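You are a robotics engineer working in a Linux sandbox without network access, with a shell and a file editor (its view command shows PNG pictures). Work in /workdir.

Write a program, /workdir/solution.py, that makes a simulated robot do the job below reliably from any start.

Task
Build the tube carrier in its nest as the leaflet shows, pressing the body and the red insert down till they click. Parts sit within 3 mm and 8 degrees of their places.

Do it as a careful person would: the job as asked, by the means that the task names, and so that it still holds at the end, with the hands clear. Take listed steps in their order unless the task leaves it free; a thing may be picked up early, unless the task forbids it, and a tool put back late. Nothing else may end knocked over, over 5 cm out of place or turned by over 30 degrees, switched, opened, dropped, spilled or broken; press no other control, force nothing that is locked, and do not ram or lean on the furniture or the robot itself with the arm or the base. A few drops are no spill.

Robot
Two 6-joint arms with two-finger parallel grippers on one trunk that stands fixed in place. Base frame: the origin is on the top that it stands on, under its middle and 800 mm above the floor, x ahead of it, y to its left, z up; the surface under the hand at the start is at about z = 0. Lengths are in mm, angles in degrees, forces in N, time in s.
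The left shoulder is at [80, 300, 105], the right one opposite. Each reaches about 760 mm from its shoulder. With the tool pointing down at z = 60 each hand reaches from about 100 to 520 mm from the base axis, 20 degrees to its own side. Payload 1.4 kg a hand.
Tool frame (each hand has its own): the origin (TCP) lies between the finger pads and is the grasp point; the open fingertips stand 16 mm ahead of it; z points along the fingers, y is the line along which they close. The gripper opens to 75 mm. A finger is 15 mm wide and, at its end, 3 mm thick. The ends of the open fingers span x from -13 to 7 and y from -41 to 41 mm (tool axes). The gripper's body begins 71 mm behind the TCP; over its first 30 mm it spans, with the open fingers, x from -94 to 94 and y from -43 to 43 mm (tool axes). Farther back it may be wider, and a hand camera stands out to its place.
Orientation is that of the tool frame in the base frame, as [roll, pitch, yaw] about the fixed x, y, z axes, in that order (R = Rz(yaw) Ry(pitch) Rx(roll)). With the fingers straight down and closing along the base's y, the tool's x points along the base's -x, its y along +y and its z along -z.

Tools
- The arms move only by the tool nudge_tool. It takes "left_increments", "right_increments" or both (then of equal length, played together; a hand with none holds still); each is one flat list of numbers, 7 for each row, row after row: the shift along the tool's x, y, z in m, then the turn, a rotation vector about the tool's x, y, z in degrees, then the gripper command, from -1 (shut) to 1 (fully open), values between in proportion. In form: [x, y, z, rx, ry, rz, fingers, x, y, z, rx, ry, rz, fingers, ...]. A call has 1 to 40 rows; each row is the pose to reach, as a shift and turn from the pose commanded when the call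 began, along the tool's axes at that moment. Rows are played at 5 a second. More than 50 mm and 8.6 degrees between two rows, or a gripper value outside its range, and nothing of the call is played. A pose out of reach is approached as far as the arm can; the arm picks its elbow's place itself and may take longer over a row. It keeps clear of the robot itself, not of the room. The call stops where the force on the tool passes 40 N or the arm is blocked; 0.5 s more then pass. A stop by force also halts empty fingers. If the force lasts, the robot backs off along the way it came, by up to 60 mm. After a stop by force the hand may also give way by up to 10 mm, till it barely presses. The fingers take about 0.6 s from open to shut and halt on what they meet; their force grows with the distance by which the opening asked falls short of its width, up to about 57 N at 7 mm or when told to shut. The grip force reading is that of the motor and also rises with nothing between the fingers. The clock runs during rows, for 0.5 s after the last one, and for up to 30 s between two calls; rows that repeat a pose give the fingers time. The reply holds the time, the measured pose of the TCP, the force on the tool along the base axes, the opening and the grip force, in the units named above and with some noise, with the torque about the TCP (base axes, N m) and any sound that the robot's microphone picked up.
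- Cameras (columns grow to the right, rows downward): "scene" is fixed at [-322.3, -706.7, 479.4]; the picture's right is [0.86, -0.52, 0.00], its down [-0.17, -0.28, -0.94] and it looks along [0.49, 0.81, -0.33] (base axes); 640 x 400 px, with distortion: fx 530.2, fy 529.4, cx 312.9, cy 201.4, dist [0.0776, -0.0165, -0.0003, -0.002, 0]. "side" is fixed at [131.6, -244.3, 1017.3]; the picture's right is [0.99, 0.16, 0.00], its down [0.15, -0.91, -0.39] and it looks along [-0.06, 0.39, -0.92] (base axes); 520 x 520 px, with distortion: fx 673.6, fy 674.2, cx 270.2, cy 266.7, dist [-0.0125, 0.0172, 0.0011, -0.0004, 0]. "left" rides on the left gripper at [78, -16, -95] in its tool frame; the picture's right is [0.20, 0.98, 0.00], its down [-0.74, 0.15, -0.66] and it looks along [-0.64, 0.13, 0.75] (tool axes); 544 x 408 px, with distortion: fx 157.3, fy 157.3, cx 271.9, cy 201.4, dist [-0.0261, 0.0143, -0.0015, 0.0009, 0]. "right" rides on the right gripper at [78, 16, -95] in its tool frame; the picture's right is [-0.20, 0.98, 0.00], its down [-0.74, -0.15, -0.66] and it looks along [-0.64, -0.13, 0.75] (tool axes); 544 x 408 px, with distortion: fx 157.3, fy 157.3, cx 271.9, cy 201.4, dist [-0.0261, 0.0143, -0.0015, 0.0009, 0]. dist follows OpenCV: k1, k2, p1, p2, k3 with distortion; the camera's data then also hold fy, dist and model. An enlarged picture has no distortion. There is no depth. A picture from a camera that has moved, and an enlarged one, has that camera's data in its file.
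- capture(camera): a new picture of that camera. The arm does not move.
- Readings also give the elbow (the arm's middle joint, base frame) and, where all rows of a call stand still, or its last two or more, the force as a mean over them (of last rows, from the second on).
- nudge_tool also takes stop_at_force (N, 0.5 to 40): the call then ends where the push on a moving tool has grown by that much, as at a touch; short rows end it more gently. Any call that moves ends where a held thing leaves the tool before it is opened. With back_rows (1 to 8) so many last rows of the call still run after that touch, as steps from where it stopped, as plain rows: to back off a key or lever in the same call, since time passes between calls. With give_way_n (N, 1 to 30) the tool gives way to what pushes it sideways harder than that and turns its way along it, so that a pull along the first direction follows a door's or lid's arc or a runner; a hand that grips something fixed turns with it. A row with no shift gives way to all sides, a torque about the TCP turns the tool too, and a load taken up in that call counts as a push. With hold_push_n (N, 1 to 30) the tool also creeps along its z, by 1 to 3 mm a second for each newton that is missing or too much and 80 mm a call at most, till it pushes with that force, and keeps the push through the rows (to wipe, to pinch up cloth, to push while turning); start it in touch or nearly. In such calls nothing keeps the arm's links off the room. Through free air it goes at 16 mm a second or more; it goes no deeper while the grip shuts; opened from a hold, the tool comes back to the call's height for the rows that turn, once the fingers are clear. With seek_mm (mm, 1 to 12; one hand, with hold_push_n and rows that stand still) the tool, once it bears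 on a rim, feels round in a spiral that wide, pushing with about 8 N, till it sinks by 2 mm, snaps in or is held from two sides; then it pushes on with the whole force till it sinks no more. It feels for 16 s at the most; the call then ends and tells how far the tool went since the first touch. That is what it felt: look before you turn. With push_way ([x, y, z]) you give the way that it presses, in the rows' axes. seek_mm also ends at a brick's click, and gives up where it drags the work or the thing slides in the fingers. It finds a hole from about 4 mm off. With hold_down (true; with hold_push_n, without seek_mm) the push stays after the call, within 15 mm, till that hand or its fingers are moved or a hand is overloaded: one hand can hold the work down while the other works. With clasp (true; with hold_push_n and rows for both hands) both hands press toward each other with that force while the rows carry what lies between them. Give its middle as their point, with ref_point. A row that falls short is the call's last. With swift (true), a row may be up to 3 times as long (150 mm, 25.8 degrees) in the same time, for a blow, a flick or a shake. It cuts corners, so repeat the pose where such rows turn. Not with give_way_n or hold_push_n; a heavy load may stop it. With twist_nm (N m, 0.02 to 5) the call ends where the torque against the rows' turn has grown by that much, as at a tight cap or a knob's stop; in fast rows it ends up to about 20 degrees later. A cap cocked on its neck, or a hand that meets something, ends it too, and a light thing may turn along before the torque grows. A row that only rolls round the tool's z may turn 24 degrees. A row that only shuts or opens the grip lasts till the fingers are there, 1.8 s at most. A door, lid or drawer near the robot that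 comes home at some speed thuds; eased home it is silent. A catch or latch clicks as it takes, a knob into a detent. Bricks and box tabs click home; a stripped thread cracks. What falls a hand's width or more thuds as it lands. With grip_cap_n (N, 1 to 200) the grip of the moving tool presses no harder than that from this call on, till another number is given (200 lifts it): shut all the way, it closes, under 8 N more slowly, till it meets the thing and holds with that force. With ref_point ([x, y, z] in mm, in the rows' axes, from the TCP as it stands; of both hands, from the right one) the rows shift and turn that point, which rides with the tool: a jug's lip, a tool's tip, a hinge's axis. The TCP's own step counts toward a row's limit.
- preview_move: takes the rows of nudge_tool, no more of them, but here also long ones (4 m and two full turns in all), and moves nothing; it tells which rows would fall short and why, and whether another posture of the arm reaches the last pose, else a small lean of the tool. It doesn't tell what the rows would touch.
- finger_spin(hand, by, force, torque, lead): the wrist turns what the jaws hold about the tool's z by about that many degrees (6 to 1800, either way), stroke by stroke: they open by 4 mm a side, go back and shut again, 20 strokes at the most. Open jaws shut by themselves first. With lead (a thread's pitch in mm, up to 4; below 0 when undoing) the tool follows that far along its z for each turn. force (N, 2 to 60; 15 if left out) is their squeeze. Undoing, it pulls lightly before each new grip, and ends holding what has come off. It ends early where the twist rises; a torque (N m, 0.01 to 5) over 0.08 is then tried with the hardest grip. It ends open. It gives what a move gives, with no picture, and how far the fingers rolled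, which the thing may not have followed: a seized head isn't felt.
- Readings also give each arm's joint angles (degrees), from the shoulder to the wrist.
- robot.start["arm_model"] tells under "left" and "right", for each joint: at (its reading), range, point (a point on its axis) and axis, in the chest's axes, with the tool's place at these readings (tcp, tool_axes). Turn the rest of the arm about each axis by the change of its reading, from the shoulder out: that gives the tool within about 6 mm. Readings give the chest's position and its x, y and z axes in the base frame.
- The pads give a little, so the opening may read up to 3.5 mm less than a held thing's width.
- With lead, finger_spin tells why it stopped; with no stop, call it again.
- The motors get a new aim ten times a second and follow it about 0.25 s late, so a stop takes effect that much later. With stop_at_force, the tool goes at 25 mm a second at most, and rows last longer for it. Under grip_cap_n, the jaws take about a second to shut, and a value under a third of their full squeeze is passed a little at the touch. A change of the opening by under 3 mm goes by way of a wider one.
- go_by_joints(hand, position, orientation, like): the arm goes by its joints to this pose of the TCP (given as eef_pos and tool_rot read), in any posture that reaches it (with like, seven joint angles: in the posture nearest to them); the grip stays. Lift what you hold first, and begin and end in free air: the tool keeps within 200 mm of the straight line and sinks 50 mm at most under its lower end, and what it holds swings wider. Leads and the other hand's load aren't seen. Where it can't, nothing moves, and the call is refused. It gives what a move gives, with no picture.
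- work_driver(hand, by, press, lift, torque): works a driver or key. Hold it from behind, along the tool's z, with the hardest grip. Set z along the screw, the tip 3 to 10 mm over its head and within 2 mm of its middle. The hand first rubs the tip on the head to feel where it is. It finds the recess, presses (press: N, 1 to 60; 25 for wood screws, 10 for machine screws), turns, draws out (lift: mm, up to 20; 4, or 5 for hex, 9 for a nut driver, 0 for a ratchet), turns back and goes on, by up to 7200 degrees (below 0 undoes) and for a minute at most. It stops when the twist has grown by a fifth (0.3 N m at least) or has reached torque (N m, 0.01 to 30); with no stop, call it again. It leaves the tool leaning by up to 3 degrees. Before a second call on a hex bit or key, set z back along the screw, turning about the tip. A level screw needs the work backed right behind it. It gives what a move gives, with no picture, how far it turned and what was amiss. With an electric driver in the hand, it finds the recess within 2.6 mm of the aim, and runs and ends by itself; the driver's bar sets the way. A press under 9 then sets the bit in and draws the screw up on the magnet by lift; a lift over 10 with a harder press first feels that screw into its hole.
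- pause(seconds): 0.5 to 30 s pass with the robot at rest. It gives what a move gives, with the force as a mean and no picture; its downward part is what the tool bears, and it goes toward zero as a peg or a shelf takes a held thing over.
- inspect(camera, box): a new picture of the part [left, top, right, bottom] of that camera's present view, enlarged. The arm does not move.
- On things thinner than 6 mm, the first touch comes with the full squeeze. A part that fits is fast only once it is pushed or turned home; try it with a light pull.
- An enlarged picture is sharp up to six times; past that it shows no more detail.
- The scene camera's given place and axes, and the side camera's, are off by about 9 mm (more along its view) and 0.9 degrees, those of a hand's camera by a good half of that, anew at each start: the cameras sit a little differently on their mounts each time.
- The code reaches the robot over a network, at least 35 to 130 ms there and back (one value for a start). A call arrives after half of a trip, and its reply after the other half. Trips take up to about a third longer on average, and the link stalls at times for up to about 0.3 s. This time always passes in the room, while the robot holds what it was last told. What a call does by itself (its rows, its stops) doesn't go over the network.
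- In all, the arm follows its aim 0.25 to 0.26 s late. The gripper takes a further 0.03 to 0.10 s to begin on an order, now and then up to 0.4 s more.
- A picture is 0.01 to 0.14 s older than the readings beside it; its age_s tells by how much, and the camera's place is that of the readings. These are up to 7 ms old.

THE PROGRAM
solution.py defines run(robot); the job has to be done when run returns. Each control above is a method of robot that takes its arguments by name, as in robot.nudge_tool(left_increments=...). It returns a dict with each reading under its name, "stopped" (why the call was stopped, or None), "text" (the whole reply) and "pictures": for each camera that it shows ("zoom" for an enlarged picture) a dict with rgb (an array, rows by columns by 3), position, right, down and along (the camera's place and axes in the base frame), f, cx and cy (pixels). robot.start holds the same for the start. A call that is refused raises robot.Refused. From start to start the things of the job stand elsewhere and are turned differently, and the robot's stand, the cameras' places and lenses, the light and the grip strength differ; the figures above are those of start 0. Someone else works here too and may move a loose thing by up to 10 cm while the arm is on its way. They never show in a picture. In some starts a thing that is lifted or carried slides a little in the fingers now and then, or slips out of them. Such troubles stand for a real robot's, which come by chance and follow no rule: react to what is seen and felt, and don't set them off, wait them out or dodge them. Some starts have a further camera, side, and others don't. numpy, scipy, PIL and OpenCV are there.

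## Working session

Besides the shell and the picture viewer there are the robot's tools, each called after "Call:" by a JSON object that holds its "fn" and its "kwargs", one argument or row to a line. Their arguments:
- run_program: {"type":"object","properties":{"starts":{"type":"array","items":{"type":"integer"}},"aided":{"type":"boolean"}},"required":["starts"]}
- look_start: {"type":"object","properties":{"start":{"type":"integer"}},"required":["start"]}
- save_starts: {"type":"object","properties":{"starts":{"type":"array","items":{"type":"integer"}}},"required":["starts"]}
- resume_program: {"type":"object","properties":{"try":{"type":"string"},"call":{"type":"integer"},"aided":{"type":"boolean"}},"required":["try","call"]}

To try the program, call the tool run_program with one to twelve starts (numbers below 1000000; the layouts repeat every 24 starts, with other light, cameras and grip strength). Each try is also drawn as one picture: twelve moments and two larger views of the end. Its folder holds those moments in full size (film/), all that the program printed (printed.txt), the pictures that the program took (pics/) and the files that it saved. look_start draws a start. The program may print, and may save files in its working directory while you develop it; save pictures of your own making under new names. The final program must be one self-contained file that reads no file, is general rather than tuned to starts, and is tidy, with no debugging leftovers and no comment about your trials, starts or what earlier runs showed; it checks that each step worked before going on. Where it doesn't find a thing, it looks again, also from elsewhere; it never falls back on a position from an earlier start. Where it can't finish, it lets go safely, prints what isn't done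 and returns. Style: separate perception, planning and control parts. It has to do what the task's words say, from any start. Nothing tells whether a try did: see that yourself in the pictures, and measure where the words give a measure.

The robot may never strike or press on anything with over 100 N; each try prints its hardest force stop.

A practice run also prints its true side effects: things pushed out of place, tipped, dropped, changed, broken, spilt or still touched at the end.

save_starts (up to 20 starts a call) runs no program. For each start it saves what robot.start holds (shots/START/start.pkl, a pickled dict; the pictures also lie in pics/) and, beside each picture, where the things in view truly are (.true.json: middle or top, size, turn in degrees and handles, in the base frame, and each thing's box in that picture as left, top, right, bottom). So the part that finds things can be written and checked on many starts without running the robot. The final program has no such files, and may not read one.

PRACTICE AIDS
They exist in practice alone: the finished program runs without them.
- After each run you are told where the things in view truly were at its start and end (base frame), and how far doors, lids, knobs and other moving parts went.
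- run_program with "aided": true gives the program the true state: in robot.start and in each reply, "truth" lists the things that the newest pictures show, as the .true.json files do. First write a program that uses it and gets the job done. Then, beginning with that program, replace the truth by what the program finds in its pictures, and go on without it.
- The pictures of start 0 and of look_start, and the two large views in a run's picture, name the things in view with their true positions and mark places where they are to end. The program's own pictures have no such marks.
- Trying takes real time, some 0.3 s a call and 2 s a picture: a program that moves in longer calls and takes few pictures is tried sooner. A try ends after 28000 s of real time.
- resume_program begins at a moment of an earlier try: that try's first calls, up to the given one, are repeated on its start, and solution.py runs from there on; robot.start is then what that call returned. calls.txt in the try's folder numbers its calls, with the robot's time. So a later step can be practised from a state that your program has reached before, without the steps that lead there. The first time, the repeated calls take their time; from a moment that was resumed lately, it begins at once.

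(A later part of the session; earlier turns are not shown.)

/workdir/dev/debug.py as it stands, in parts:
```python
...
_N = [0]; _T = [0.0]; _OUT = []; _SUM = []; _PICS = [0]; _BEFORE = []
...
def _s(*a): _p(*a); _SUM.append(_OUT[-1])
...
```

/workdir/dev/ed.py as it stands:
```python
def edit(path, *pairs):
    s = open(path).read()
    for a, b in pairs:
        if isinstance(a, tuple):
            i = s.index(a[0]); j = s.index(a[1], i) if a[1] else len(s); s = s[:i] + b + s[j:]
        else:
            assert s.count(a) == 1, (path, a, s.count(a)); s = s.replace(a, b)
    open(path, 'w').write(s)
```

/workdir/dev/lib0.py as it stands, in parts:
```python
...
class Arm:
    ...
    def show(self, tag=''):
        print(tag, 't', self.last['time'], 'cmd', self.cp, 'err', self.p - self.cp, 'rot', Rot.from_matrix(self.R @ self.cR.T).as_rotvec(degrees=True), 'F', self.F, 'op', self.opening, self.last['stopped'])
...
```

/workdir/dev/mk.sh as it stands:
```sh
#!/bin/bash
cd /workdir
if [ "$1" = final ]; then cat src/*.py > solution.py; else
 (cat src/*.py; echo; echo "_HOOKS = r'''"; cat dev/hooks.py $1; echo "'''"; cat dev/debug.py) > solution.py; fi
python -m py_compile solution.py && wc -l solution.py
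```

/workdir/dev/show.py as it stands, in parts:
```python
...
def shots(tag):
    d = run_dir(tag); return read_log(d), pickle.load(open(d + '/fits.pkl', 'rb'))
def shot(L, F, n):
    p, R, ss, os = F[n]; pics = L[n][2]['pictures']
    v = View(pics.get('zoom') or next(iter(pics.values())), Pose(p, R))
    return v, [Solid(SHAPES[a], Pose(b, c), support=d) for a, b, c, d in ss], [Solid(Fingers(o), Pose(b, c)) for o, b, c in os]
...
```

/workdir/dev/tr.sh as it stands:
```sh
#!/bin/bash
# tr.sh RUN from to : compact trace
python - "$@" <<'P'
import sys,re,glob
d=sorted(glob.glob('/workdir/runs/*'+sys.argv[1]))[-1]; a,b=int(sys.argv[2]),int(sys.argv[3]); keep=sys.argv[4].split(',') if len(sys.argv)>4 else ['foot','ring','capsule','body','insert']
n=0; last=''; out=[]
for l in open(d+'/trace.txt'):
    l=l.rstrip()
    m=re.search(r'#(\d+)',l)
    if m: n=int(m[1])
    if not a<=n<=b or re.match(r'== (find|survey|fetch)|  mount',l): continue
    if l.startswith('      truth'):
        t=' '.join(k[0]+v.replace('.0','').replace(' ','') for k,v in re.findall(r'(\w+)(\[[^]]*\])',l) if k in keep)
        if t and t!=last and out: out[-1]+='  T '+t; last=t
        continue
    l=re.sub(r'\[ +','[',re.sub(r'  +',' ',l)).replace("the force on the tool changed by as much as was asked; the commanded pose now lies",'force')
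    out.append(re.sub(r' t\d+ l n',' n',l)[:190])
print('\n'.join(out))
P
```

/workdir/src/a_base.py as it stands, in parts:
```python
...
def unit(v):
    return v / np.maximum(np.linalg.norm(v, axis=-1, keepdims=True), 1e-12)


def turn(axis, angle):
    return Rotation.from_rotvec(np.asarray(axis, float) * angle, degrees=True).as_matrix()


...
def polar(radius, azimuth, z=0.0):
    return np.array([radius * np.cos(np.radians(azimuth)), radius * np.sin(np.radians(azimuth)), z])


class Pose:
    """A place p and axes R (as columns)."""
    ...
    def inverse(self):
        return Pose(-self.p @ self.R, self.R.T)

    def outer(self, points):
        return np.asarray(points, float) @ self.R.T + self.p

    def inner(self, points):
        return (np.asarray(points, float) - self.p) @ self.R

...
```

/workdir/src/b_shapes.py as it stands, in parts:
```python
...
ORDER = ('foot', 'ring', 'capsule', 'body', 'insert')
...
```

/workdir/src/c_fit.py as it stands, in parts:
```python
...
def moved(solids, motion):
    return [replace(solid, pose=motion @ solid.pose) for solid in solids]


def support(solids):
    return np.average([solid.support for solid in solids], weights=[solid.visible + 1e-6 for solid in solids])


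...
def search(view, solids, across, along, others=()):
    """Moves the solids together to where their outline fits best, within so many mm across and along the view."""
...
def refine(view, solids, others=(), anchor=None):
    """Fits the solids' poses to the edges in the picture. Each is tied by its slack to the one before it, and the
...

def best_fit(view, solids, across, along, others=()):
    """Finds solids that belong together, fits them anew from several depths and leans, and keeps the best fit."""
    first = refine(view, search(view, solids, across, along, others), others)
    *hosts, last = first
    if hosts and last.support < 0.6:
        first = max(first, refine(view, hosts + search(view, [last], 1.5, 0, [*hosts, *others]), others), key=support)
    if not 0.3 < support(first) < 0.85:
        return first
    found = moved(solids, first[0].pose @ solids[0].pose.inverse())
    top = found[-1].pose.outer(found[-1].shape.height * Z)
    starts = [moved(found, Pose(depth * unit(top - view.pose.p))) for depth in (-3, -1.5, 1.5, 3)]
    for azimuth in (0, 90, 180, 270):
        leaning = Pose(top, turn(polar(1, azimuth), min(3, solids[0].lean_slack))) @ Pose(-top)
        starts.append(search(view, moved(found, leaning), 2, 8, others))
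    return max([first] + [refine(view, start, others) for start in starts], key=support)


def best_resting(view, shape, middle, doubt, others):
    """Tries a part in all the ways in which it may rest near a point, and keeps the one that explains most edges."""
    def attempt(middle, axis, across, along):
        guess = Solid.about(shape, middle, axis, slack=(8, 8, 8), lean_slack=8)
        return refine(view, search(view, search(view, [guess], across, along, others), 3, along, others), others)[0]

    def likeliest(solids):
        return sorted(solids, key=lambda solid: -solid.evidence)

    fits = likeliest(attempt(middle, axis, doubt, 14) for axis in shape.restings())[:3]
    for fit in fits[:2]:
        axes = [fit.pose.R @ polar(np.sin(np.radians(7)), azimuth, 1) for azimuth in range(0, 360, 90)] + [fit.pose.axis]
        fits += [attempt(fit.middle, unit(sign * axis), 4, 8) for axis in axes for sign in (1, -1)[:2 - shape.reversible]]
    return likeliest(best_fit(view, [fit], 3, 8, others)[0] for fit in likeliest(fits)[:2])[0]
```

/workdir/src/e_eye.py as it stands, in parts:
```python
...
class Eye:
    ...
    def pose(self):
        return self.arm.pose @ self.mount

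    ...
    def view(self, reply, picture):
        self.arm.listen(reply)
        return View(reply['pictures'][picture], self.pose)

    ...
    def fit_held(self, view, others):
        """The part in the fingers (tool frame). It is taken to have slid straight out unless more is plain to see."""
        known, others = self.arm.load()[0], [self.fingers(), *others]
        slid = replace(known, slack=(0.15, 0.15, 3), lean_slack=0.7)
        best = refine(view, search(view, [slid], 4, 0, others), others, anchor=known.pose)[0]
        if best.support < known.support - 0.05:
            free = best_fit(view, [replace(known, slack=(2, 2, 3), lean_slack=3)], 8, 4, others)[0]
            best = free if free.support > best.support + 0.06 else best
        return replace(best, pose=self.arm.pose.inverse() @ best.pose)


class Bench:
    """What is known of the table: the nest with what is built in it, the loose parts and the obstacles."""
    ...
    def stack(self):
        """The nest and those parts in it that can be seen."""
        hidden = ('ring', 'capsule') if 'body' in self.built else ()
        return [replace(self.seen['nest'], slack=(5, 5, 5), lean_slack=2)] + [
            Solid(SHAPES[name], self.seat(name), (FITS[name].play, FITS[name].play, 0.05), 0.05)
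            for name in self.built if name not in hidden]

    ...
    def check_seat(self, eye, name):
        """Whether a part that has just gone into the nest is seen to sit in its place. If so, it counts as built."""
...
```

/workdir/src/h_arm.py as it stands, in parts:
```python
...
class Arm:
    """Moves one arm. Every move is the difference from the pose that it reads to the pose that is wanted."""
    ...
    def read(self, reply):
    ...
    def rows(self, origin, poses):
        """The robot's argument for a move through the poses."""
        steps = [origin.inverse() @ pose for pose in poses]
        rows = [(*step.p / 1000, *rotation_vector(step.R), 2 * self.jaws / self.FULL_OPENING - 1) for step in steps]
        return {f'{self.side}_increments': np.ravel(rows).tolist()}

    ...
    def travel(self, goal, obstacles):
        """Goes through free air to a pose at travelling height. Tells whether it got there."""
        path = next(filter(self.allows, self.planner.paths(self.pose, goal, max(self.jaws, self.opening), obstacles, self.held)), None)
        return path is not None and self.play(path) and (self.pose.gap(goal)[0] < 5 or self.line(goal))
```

```bash
cd /workdir
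dev/tr.sh 028_start19 283 293 body,insert; dev/tr.sh 028_start21 282 290 body,insert; dev/tr.sh 028_start21 165 180 capsule;  dev/tr.sh 028_start22 240 262 body,insert; python dev/show.py 028_start21 173 -173 175 176
```

```text
 #283 n1 d[-0. -0. 2.] g0 -> p[183.5 99.8 70.9] F[0. -0.3 19.6] op25.8 {'heard': 'pop'}  T b[183,99,37] i[183,99,46]
SABOTAGE pop after 4 1
 #284 n1 d[0. -0. 0.] g0 -> p[183.9 101.2 70.7] F[-0.4 -0.8 20.1] op25.8  T b[182,99,37] i[182,99,46]
 #285 n2 d[-0.3 -0.5 -20.1] g0 -> p[184.3 100.9 71.9] F[-0.8 0.8 5.9] op25.8  T b[183,99,37] i[183,99,46]
 #286 n1 d[1.2 -0.2 -5.9] g0 -> p[183.2 100.9 72.5] F[-0.6 -0.1 1. ] op25.8  T b[183,99,38] i[183,99,46]
 #287 n2 d[0. -0. 0.] g44 -> p[183.3 100.8 72.4] F[-0.2 0. 0.5] op44.8
 #288 n7 d[-0.2 -0.1 12.4] g44 feel -> p[182.7 101.8 59.5] F[0.2 1. 0. ] op44.8
 #289 n2 d[-0. 0. -0.] g0 -> p[182.6 101.9 59.6] F[-0.7 -0.1 0.2] op32.0
 shut True op 32.0 want 32.4 upright pitch -2
 #290 n1 d[-0.1 -0. 4. ] g0 -> p[182.9 101.6 59.3] F[-0.7 -0.3 3.6] op32.0  T b[183,99,37] i[183,99,46]
 #291 n1 d[-0.1 -0. 4. ] g0 -> p[183.2 101.9 59.2] F[0.7 0.4 6.1] op32.0 {'heard': 'snap'}
 #292 n1 d[0.2 0.9 -6.1] g0 -> p[183. 102.1 59.6] F[-0.2 0.3 1.3] op32.0  T b[183,99,38] i[183,99,46]
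 #293 n2 d[-0. 0. -0.] g44 -> p[183.8 102.1 58.5] F[-0.6 -0.2 -0.4] op43.7  T b[183,100,38] i[183,100,46]
 #282 n2 d[0. 0. 0.] g0 -> p[177.5 154.8 64.4] F[-0.2 -1.7 37. ] op26.0  T b[183,151,37] i[183,151,46]
 #283 n2 d[-0.8 -1.3 -37. ] g0 -> p[178.5 153.1 69.1] F[0. 1.3 4. ] op26.0 {'heard': 'pop'}  T b[183,151,38] i[183,151,46]
 #284 n1 d[1.1 0.8 -4. ] g0 -> p[178.7 153.2 69.4] F[0.5 0.4 1.5] op26.0
 #285 n2 d[-0. 0. 0.] g44 -> p[179.7 153.8 69.2] F[-0.3 0.8 1.4] op44.6  T b[179,148,39] i[178,147,48]
 #286 n4 d[-0.1 -0.2 7.6] g44 feel -> p[175.3 152. 68.6] F[-0.4 0.3 -0.3] op44.6 {'stopped': "stopped in row 4 (left hand): force on the row's line, as far along as the tool got"}  T b[183,151,38] i[184,151,46]
 #287 n2 d[-0. 0. 0.] g0 -> p[176.9 152.2 68.2] F[0.1 -0.2 0.6] op31.8  T b[182,149,38] i[181,148,47]
 shut True op 31.8 want 32.4 upright pitch -1
 #288 n1 d[-0.1 -0. 4. ] g0 -> p[176.4 151.4 67.8] F[0.1 0.2 3.8] op31.8  T b[182,149,38] i[181,148,46]
 #289 n1 d[-0. -0. 4.] g0 -> p[177.2 152.2 67.8] F[0.9 -0.3 8.7] op31.8
 #290 n1 d[-0. -0. 4.] g0 -> p[177.2 152.2 67.3] F[1.8 -0.7 10.4] op31.8
 #165 n1 d[0.3 0.5 1.1] g0 -> p[178.3 152.5 59.1] F[1.1 -0.7 0.3] op10.6  T c[181,152,39]
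 #166 look nest p[177.9 152.1 9.5] lean[1.2 0.1] sup 0.90 | foot [-0.9 0.4 -0. ] 0.87 | ring [-1. 1. 9.] 0.83 || held capsule p[0.9 0.4 23.3] lean[1.8 -2.1] sup 0.69 at [-1.7 1.1 26.3] lean 
 #167 n7 d[-0.6 0.8 12.4] g0 feel -> p[179.7 151.9 45.4] F[-0.3 -0.6 -0.2] op10.6  T c[182,151,26]
 #168 look nest p[178.6 151.6 9.4] lean[1.3 0.1] sup 0.90 | foot [-1. 0.5 -0. ] 0.84 | ring [-1.3 1.2 9. ] 0.83 || held capsule p[3.4 -0.3 19.6] lean[1.4 -0.9] sup 0.68 at [-2.7 2.4 16.4] le
 #169 n2 d[-1.8 0.3 -1.2] g0 feel -> p[179.5 152.1 45.2] F[0.2 0.3 -0.5] op10.6  T c[182,151,25]
 #170 look nest p[178.4 151.9 9.5] lean[1.1 0.3] sup 0.88 | foot [-0.9 0.3 -0. ] 0.83 | ring [-1.2 1.1 9. ] 0.82 || held capsule p[3.4 -0.3 19.7] lean[1.4 -0.9] sup 0.68 at [-2.7 2.4 16.1] l
 #171 n2 d[0. -0. 0.] g23 -> p[179.2 151.8 45.2] F[-0.1 0.3 0.7] op22.5  T c[185,150,21]
 #172 n2 d[0.6 -0.9 -30. ] g23 -> p[180. 151.4 73.7] F[0.3 -0.1 -0.3] op22.5
 #173 look nest p[178.1 152.7 9.3] lean[2.2 0.7] sup 0.77 | foot [-0.2 0.7 0. ] 0.69 | ring [0.3 0.8 9. ] 0.74 | capsule [-0.1 0.9 9. ] 0.33
#173 check_seat capsule False
 #174 n2 d[1. -1.5 -31.2] g23 -> p[180.2 151.5 105.1] F[-0.5 -0.4 -0.1] op22.5
 #175 look nest p[176.9 153.3 10.5] lean[1. -0.] sup 0.92 | foot [0.5 0.8 -0. ] 0.92 | ring [1.1 0.9 9. ] 0.85 | capsule [0.9 0.7 9. ] 0.24
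#175 check_seat capsule False
== recover #175 t183
 #176 n2 d[0. 0. -0.] g34 -> p[180.2 151.8 105.6] F[-0.3 -0.4 -0.2] op34.5
 #177 look nest p[177.1 153.1 10.4] lean[0.9 0.1] sup 0.89 | foot [0.5 0.8 0. ] 0.92 | ring [1.1 0.9 9. ] 0.85 | capsule [1.7 0.6 9.5] 0.75
== add body #177 t186
== pick body #177 t186
== get_over body #177 t186
 way [275.8 -45.3 105. -0.1 -0.6] clear 55 merit 18 open 48
 #179 n3 d[-84.1 25.7 -3.5] g48 -> p[251.5 104.2 106.4] F[-1.1 0.4 -1.8] op48.6
 #241 n11 d[7.7 -86.3 -12.5] g0 -> p[182.4 144.2 119.8] F[-0.5 1.5 0.2] op25.7  T b[184,149,38] i[188,147,93]
== put_in insert #241 t230
 #242 look nest p[174.9 143.2 9.5] lean[1.3 2.1] sup 0.93 | foot [0.5 -0.6 -0. ] 0.67 | body [0.5 -0.6 17. ] 0.83 || held insert p[0.2 -0.7 38.4] lean[0.1 0.9] sup 0.70 at [5.6 -3. 72.1] lea
 #243 n1 d[5.1 -2.7 5.9] g0 -> p[177.9 146.3 113.7] F[0.6 0.2 0.8] op25.7  T b[184,149,38] i[184,149,87]
 #244 look nest p[174.8 143.3 9.4] lean[1.3 2.3] sup 0.88 | foot [0.6 -0.7 -0. ] 0.75 | body [0.6 -0.7 17. ] 0.83 || held insert p[0.2 -0.7 38.3] lean[0.1 0.9] sup 0.72 at [1.4 -0.9 66.1] le
 #245 n1 d[0.6 -0.6 13.1] g0 -> p[176.7 146.4 101. ] F[0.7 0.4 1.4] op25.7  T b[184,149,38] i[183,149,74]
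 #246 look nest p[175.1 143.8 9.5] lean[1.2 2.3] sup 0.90 | foot [0.6 -0.7 -0. ] 0.80 | body [0.6 -0.7 17. ] 0.86 || held insert p[0.2 -0.7 38.4] lean[0.1 0.9] sup 0.72 at [0.3 -0.8 53.2] le
 #247 n1 d[-0. 0.2 2.7] g0 -> p[176.5 146.1 98.3] F[0.9 0.1 0.3] op25.7  T b[184,149,38] i[183,149,71]
 #248 look nest p[174.7 144. 9.2] lean[1.2 2.3] sup 0.87 | foot [0.6 -0.7 -0. ] 0.80 | body [0.6 -0.7 17. ] 0.86 || held insert p[0.2 -0.6 38.4] lean[0.1 0.9] sup 0.74 at [0.5 -1.3 50.8] lea
 #249 n13 d[0.6 -0.3 24.3] g0 feel -> p[176.8 146.3 92.8] F[-1.7 0.3 -0.5] op25.7 {'stopped': "stopped in row 8 (left hand): force on the row's line, as far along as the tool got"}  T b[184,149,38] i[182,149,66]  T b[184,149,38] i[182,149,65]
 #250 look nest p[175.8 144.5 9.4] lean[1.3 2.4] sup 0.89 | foot [0.7 -0.7 -0. ] 0.81 | body [0.7 -0.7 17. ] 0.89 || held insert p[0.2 -0.6 38.3] lean[0.1 0.9] sup 0.72 at [-0.1 -1.6 45.1] l
 #251 n1 d[-0.2 0.4 -12.9] g0 -> p[176.9 146.9 103.8] F[0.5 -0.3 -0.4] op25.7  T b[184,149,38] i[182,149,77]
 #252 n1 d[-0.4 0.9 -9.8] g0 -> p[177.9 147.4 113.4] F[0.1 0.4 -0.4] op25.7  T b[184,149,38] i[183,149,86]
 #253 look nest p[175.2 144.6 9.6] lean[1.4 2.2] sup 0.90 | foot [0.6 -0.7 -0. ] 0.77 | body [0.6 -0.7 17. ] 0.83 || held insert p[0.2 -0.6 38.3] lean[0.1 0.8] sup 0.72 at [0.7 -1. 65.5] lea
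 #254 n1 d[0.5 -0.2 12.5] g0 -> p[177.5 147.5 103.1] F[0.2 -0.4 0.4] op25.7  T b[184,149,38] i[183,150,76]
 #255 n1 d[0. -0.1 2.2] g0 -> p[177.6 146.7 101.8] F[0.3 0.1 0.9] op25.7  T b[184,149,38] i[183,150,75]
 #256 n1 d[0.5 0.1 0.9] g0 -> p[177.9 147.3 100. ] F[-0.3 -0.4 0.1] op25.7  T b[184,149,38] i[183,150,73]
 #257 look nest p[175.5 144.4 9.2] lean[1.3 2.3] sup 0.87 | foot [0.6 -0.7 -0. ] 0.80 | body [0.6 -0.7 17. ] 0.87 || held insert p[0.2 -0.6 38.3] lean[0.1 0.9] sup 0.74 at [1.1 -0.6 52.5] le
 #258 n1 d[0.2 -0.3 2. ] g0 -> p[177.3 147.7 97.7] F[-1.5 0.3 0.6] op25.7  T b[184,149,38] i[183,150,71]
 #259 look nest p[175.6 144.3 9.2] lean[1.2 2.3] sup 0.89 | foot [0.6 -0.7 -0. ] 0.83 | body [0.6 -0.7 17. ] 0.87 || held insert p[0.2 -0.6 38.3] lean[0.1 0.9] sup 0.73 at [0.5 0.1 50.2] lea
 #260 n12 d[-0.5 -1.1 23.7] g0 feel -> p[177.6 145.7 76. ] F[0.3 -0.1 1.3] op25.7  T b[184,149,38] i[184,149,49]
 #261 look nest p[175.5 144.4 9. ] lean[1.3 2.4] sup 0.90 | foot [0.6 -0.7 -0. ] 0.82 | body [0.6 -0.8 17. ] 0.91 || held insert p[0.3 -0.6 38.3] lean[0. 0.8] sup 0.78 at [1.3 -1.3 28.7] lea
 #262 n1 d[0.1 -0.1 4. ] g0 -> p[177.2 145.9 73.4] F[-2. 0.6 -0.7] op25.7 {'heard': 'snap'}  T b[183,149,38] i[183,149,46]Traceback (most recent call last):
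  File "/workdir/dev/show.py", line 23, in <module>
    n = int(a); v, ss, os = shot(L, F, abs(n))
                            ~~~~^^^^^^^^^^^^^^
  File "/workdir/dev/show.py", line 7, in shot
    p, R, ss, os = F[n]; pics = L[n][2]['pictures']
                   ~^^^
KeyError: 176
```

View /workdir/dev/a.png

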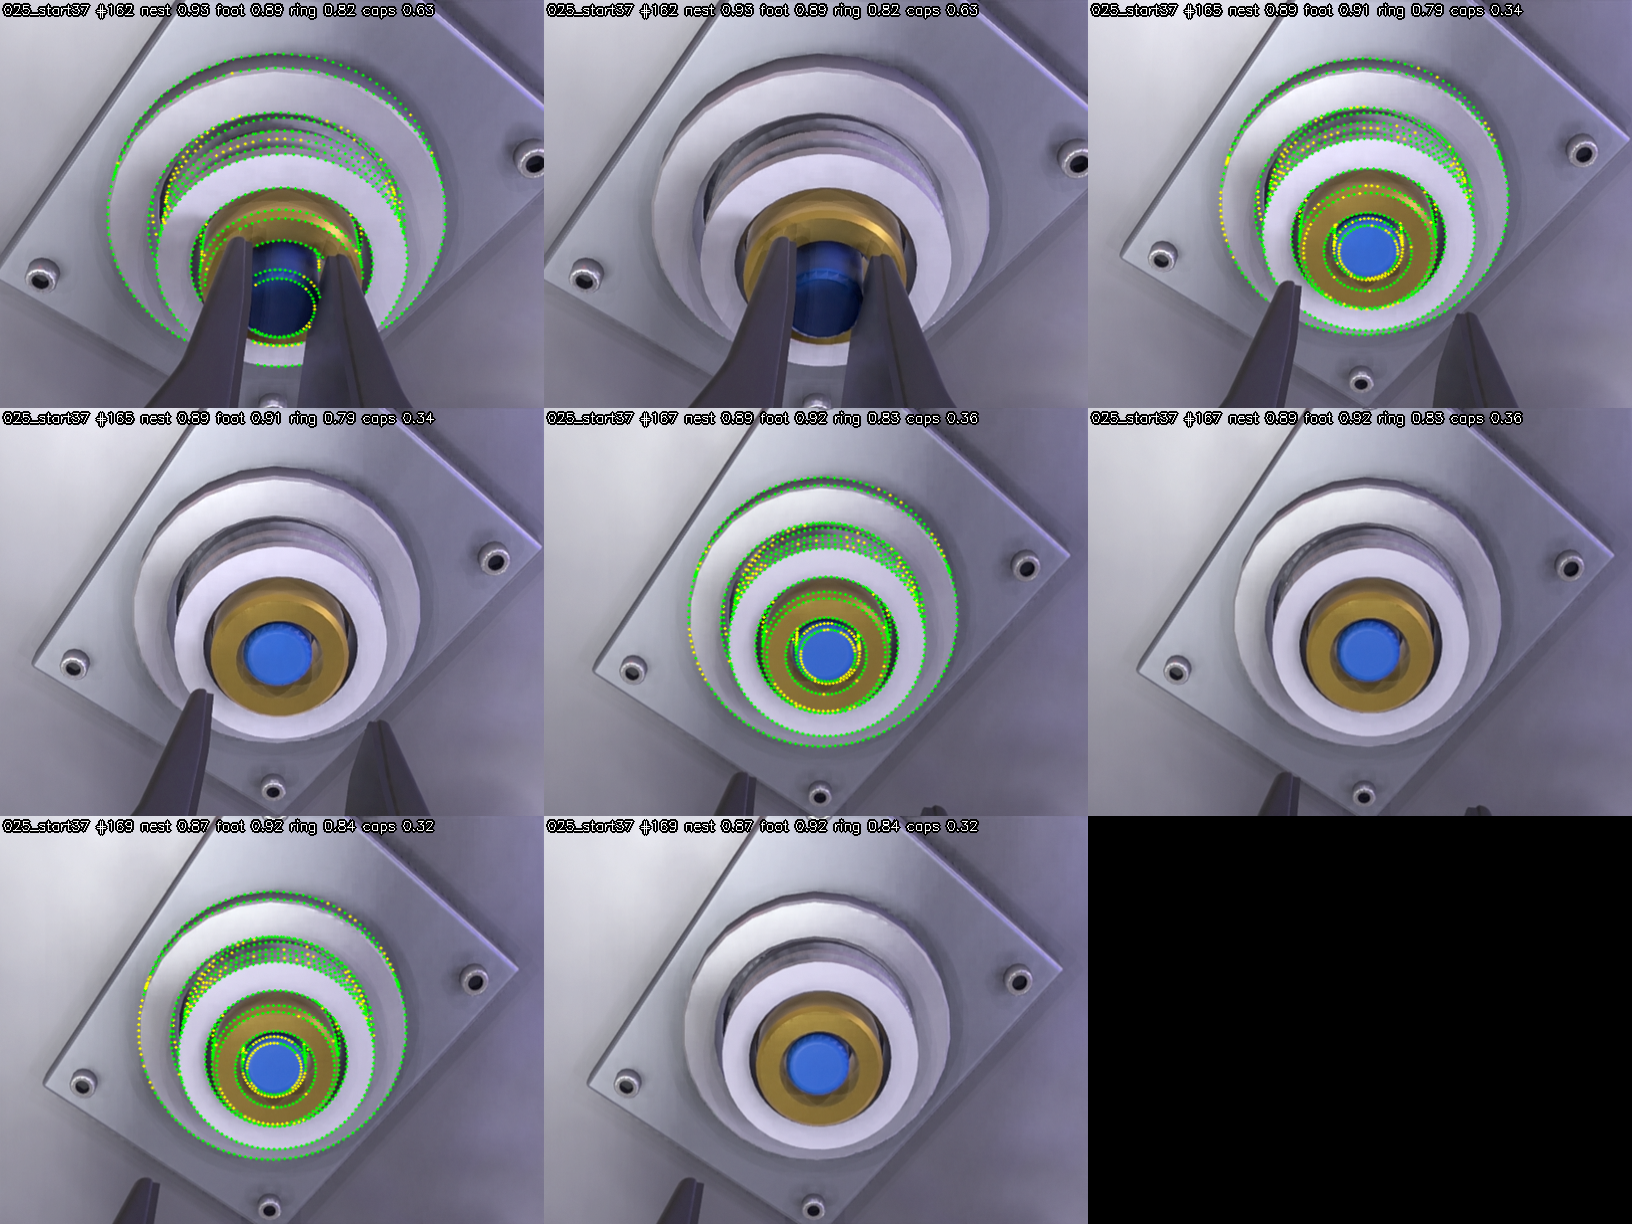

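```bash
cd /workdir; python dev/show.py 028_start21 170 173 175 177; dev/tr.sh 028_start21 150 177 foot,ring,capsule | cut -c1-260 | grep -o '^ *#[0-9]*\|held.*\|T .*' | tr '\n' ' ' | sed 's/ #/\n#/g'
```

```text
#150 T f[182,150,15] r[182,151,21] c[229,261,25]  T f[182,150,15] r[182,151,21] c[228,261,25] 
#151 held capsule p[0.9 0.5 23.4] lean[1.5 -2.1] sup 0.66 
#152 T f[182,150,15] r[182,151,21] c[229,261,86] 
#154 T f[182,150,15] r[182,151,21] c[189,151,87] T f[182,150,15] r[182,151,21] c[189,150,87] 
#155 held capsule p[0.9 0.5 23.3] lean[1.5 -2.1] sup 0.79 at [7.2 0.4 73.6] lean 
#156 T f[182,150,15] r[182,151,21] c[184,150,56] 
#157 T f[182,150,15] r[182,151,21] c[181,152,53] 
#158 T f[182,150,15] r[182,151,21] c[181,152,54] 
#159 held capsule p[0.9 0.4 23.7] lean[1.5 -2.1] sup 0.75 at [-1.7 1.7 40. ] lean 
#160 T f[182,150,15] r[182,151,21] c[181,152,44] 
#161 T f[182,150,15] r[182,151,21] c[181,151,41] 
#162 
#163 held capsule p[0.9 0.4 23.2] lean[1.7 -2.1] sup 0.71 at [-1.5 0.8 27.9] lean [- 
#164 T f[182,150,15] r[182,151,21] c[181,151,40] 
#165 T f[182,150,15] r[182,151,21] c[181,152,39] 
#166 held capsule p[0.9 0.4 23.3] lean[1.8 -2.1] sup 0.69 at [-1.7 1.1 26.3] lean  
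#167 T f[182,150,15] r[182,151,21] c[182,151,26] 
#168 held capsule p[3.4 -0.3 19.6] lean[1.4 -0.9] sup 0.68 at [-2.7 2.4 16.4] le 
#169 T f[182,150,15] r[182,151,21] c[182,151,25] 
#170 held capsule p[3.4 -0.3 19.7] lean[1.4 -0.9] sup 0.68 at [-2.7 2.4 16.1] l 
#171 T f[184,151,15] r[184,151,21] c[185,150,21] 
#172 
#173
#173 
#174 
#175
#175 
#176 
#177 
```

View /workdir/dev/a.png

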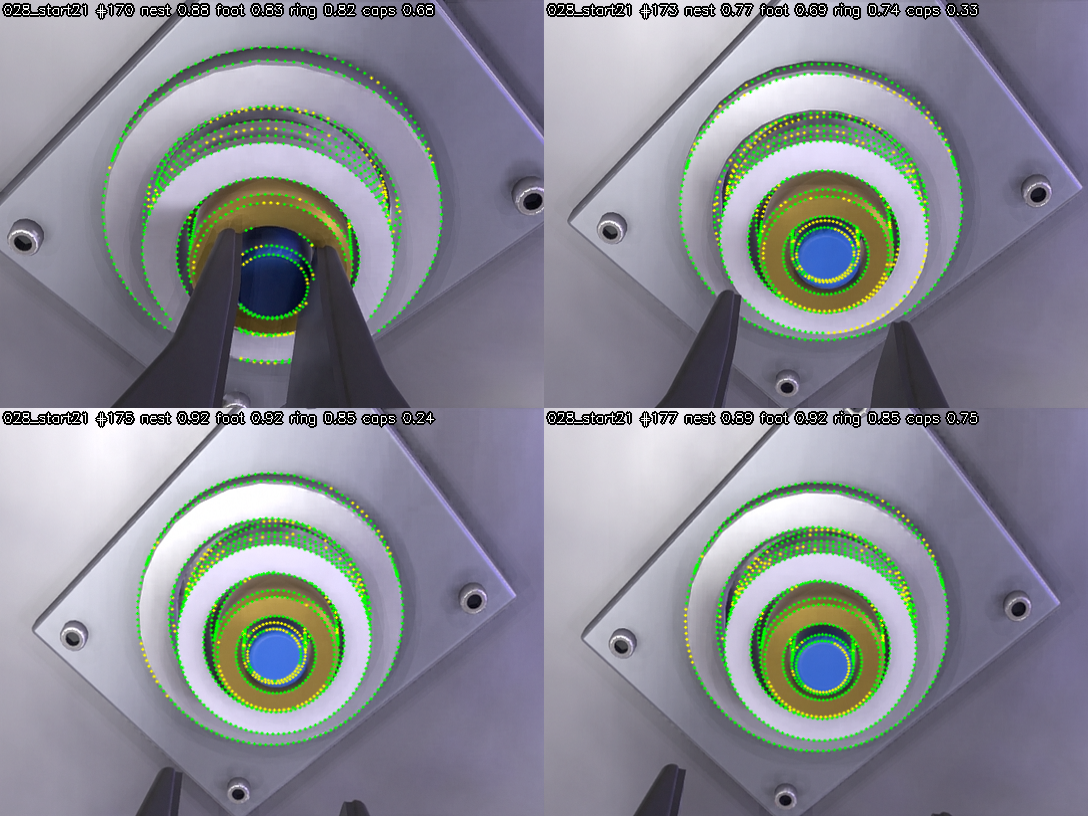

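```bash
cd /workdir; cat > /tmp/t.py <<'E'
exec(open('/workdir/dev/show.py').read())
L,F=shots('028_start21')
for n in (173,175,177):
    v,ss,fi=shot(L,F,n)
    bench = Bench(); bench.seen['nest'] = ss[0]
    for s in ss[1:3]: bench.built[s.shape.name] = ss[0].pose.inner(s.pose.p)[:2]
    bench.built['capsule'] = bench.built['ring']
    a=refine(v,search(v,bench.stack(),8,8,fi),fi)
    d=lambda g:' '.join('%s %.2f/%.0f'%(g[0].pose.inner(s.pose.p).round(1),s.support,s.visible) for s in g[1:])+' pooled %.3f'%support(g)
    print(n,d(a))
    for ac in (1.5,2,3):
        t=search(v,a[-1:],ac,0,a[:-1]+fi); print('   ',ac,a[0].pose.inner(t[0].pose.p),d(refine(v,a[:-1]+t,fi)))
E
python /tmp/t.py
```

```text
173 [0.1 0.9 0. ] 0.71/137 [0.5 1.1 9. ] 0.84/62 [1.1 0.7 9. ] 0.70/11 pooled 0.764
    1.5 [1.32 0.95 9.01] [0.1 0.9 0. ] 0.74/138 [0.5 1.1 9. ] 0.83/62 [1.2 0.7 9. ] 0.70/11 pooled 0.778
    2 [1.32 0.95 9.01] [0.1 0.9 0. ] 0.74/138 [0.5 1.1 9. ] 0.83/62 [1.2 0.7 9. ] 0.70/11 pooled 0.778
    3 [1.32 0.95 9.01] [0.1 0.9 0. ] 0.74/138 [0.5 1.1 9. ] 0.83/62 [1.2 0.7 9. ] 0.70/11 pooled 0.778
175 [ 0.5  0.8 -0. ] 0.92/135 [1.1 0.9 9. ] 0.85/69 [1.3 1.  9. ] 0.29/11 pooled 0.884
    1.5 [1.77 0.61 9.48] [ 0.5  0.8 -0. ] 0.92/135 [1.1 1.  9. ] 0.85/69 [1.6 0.7 9.5] 0.71/11 pooled 0.895
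    2 [1.77 0.61 9.48] [ 0.5  0.8 -0. ] 0.92/135 [1.1 1.  9. ] 0.85/69 [1.6 0.7 9.5] 0.71/11 pooled 0.895
    3 [1.77 0.61 9.48] [ 0.5  0.8 -0. ] 0.92/135 [1.1 1.  9. ] 0.85/69 [1.6 0.7 9.5] 0.71/11 pooled 0.895
177 [0.5 0.8 0. ] 0.92/135 [1.2 0.9 9. ] 0.84/70 [1.4 0.9 9. ] 0.32/11 pooled 0.876
    1.5 [1.84 0.59 9.49] [0.5 0.8 0. ] 0.92/134 [1.1 0.9 9. ] 0.85/69 [1.7 0.6 9.5] 0.75/11 pooled 0.891
    2 [1.84 0.59 9.49] [0.5 0.8 0. ] 0.92/134 [1.1 0.9 9. ] 0.85/69 [1.7 0.6 9.5] 0.75/11 pooled 0.891
    3 [1.84 0.59 9.49] [0.5 0.8 0. ] 0.92/134 [1.1 0.9 9. ] 0.85/69 [1.7 0.6 9.5] 0.75/11 pooled 0.891
```

```bash
cd /workdir; cat > /tmp/e.py <<'E'
exec(open('/workdir/dev/ed.py').read())
edit('src/c_fit.py',
 (('def best_fit(', 'def best_resting'), '''def best_fit(view, solids, across, along, others=()):
    """Finds solids that belong together. A doubtful fit is tried anew from several depths and leans, and the last
    solid of a group on its own."""
    best = refine(view, search(view, solids, across, along, others), others)
    if 0.3 < support(best) < 0.85:
        found = moved(solids, best[0].pose @ solids[0].pose.inverse())
        top = found[-1].pose.outer(found[-1].shape.height * Z)
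        starts = [moved(found, Pose(depth * unit(top - view.pose.p))) for depth in (-3, -1.5, 1.5, 3)]
        for azimuth in (0, 90, 180, 270):
            leaning = Pose(top, turn(polar(1, azimuth), min(3, solids[0].lean_slack))) @ Pose(-top)
            starts.append(search(view, moved(found, leaning), 2, 8, others))
        best = max([best] + [refine(view, start, others) for start in starts], key=support)
    *hosts, last = best
    if hosts and last.support < 0.6:
        best = max(best, refine(view, hosts + search(view, [last], 1.5, 0, [*hosts, *others]), others), key=support)
    return best


'''))
edit('src/e_eye.py', ("free.support > best.support + 0.06", "free.support > best.support + 0.1"))
E
python /tmp/e.py; cat > /tmp/t.py <<'E'
exec(open('/workdir/dev/show.py').read())
L,F=shots('028_start21')
v,ss,fi=shot(L,F,170)
bench = Bench(); bench.seen['nest'] = ss[0]
for s in ss[1:3]: bench.built[s.shape.name] = ss[0].pose.inner(s.pose.p)[:2]
class E:
    def look(self, solids, doubt):
        v,ss,fi=shot(L,F,n); r=best_fit(v,solids,doubt,8,fi); print([(r[0].pose.inner(s.pose.p).round(1),round(s.support,2)) for s in r[1:]]); return r
for n in (173,175,177):
    print(bench.check_seat(E(),'capsule')); bench.built.pop('capsule',None)
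E
python /tmp/t.py
```

```text
[(array([-0. ,  0.7,  0. ]), 0.81), (array([-0.7,  1.2,  9. ]), 0.29), (array([ 0.7,  0.6, 10.1]), 0.58)]
True
[(array([0.5, 0.9, 0. ]), 0.89), (array([-0.1,  1.2,  9. ]), 0.29), (array([-0.2,  1.2,  9. ]), 0.34)]
False
[(array([0.5, 0.8, 0. ]), 0.92), (array([1.1, 0.9, 9. ]), 0.85), (array([1.6, 0.7, 9.7]), 0.74)]
True
```

```bash
cd /workdir; cat > /tmp/e.py <<'E'
exec(open('/workdir/dev/ed.py').read())
edit('src/c_fit.py',
 ('''and the last
    solid of a group on its own."""''', '''and with each
    ill-fitting solid of a group slid sideways on the one under it."""'''),
 (('    *hosts, last = best', '    return best\n'), '''    for i in range(1, len(best)):
        if best[i].support < 0.6:
            under, over, pose = best[:i], best[i:], best[i].pose
            shift, ray = search(view, over, 2, 0, [*under, *others])[0].pose.p - pose.p, pose.p - view.pose.p
            slid = moved(over, Pose(shift - ray * (shift @ pose.axis) / (ray @ pose.axis)))
            best = max(best, refine(view, under + slid, others), key=support)
'''))
E
python /tmp/e.py; python /tmp/t.py; cat > dev/drop.py <<'E'
import random, os
_rng = random.Random(int(_time.time() * 1000) + os.getpid())
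_plan = {n: _rng.randint(0, 7) for n in _rng.sample(ORDER, 2)}
_s('SABOTAGE plan', _plan)
_play = Arm.play
def _sab_play(self, poses, **o):
    n = self.held and self.held.shape.name
    if n in _plan and not o:
        _plan[n] -= 1
        if _plan[n] < 0:
            del _plan[n]
            k = _rng.randrange(len(poses)); origin = self.pose
            a = self.rows(origin, poses[:k + 2])['left_increments']; rows = np.reshape(a, (-1, 7)); rows[k:, 6] = 2 * (self.opening + 5) / 75 - 1
            self.read(self.robot.nudge_tool(left_increments=rows.ravel().tolist()))
            _s('#%d SABOTAGE drop %s at' % (_N[0], n), self.pose.p)
            return _play(self, [self.pose] * 3)
    return _play(self, poses, **o)
Arm.play = _sab_play
E
dev/mk.sh dev/drop.py
```

```text
[(array([-0. ,  0.7,  0. ]), 0.91), (array([0.5, 0.8, 9. ]), 0.83), (array([0.7, 0.8, 9. ]), 0.32)]
False
[(array([ 0.5,  0.8, -0. ]), 0.92), (array([1.1, 0.9, 9. ]), 0.85), (array([1.8, 0.6, 9. ]), 0.69)]
True
[(array([0.5, 0.8, 0. ]), 0.92), (array([1.1, 0.9, 9. ]), 0.85), (array([1.8, 0.5, 9. ]), 0.71)]
True
1754 solution.py
```

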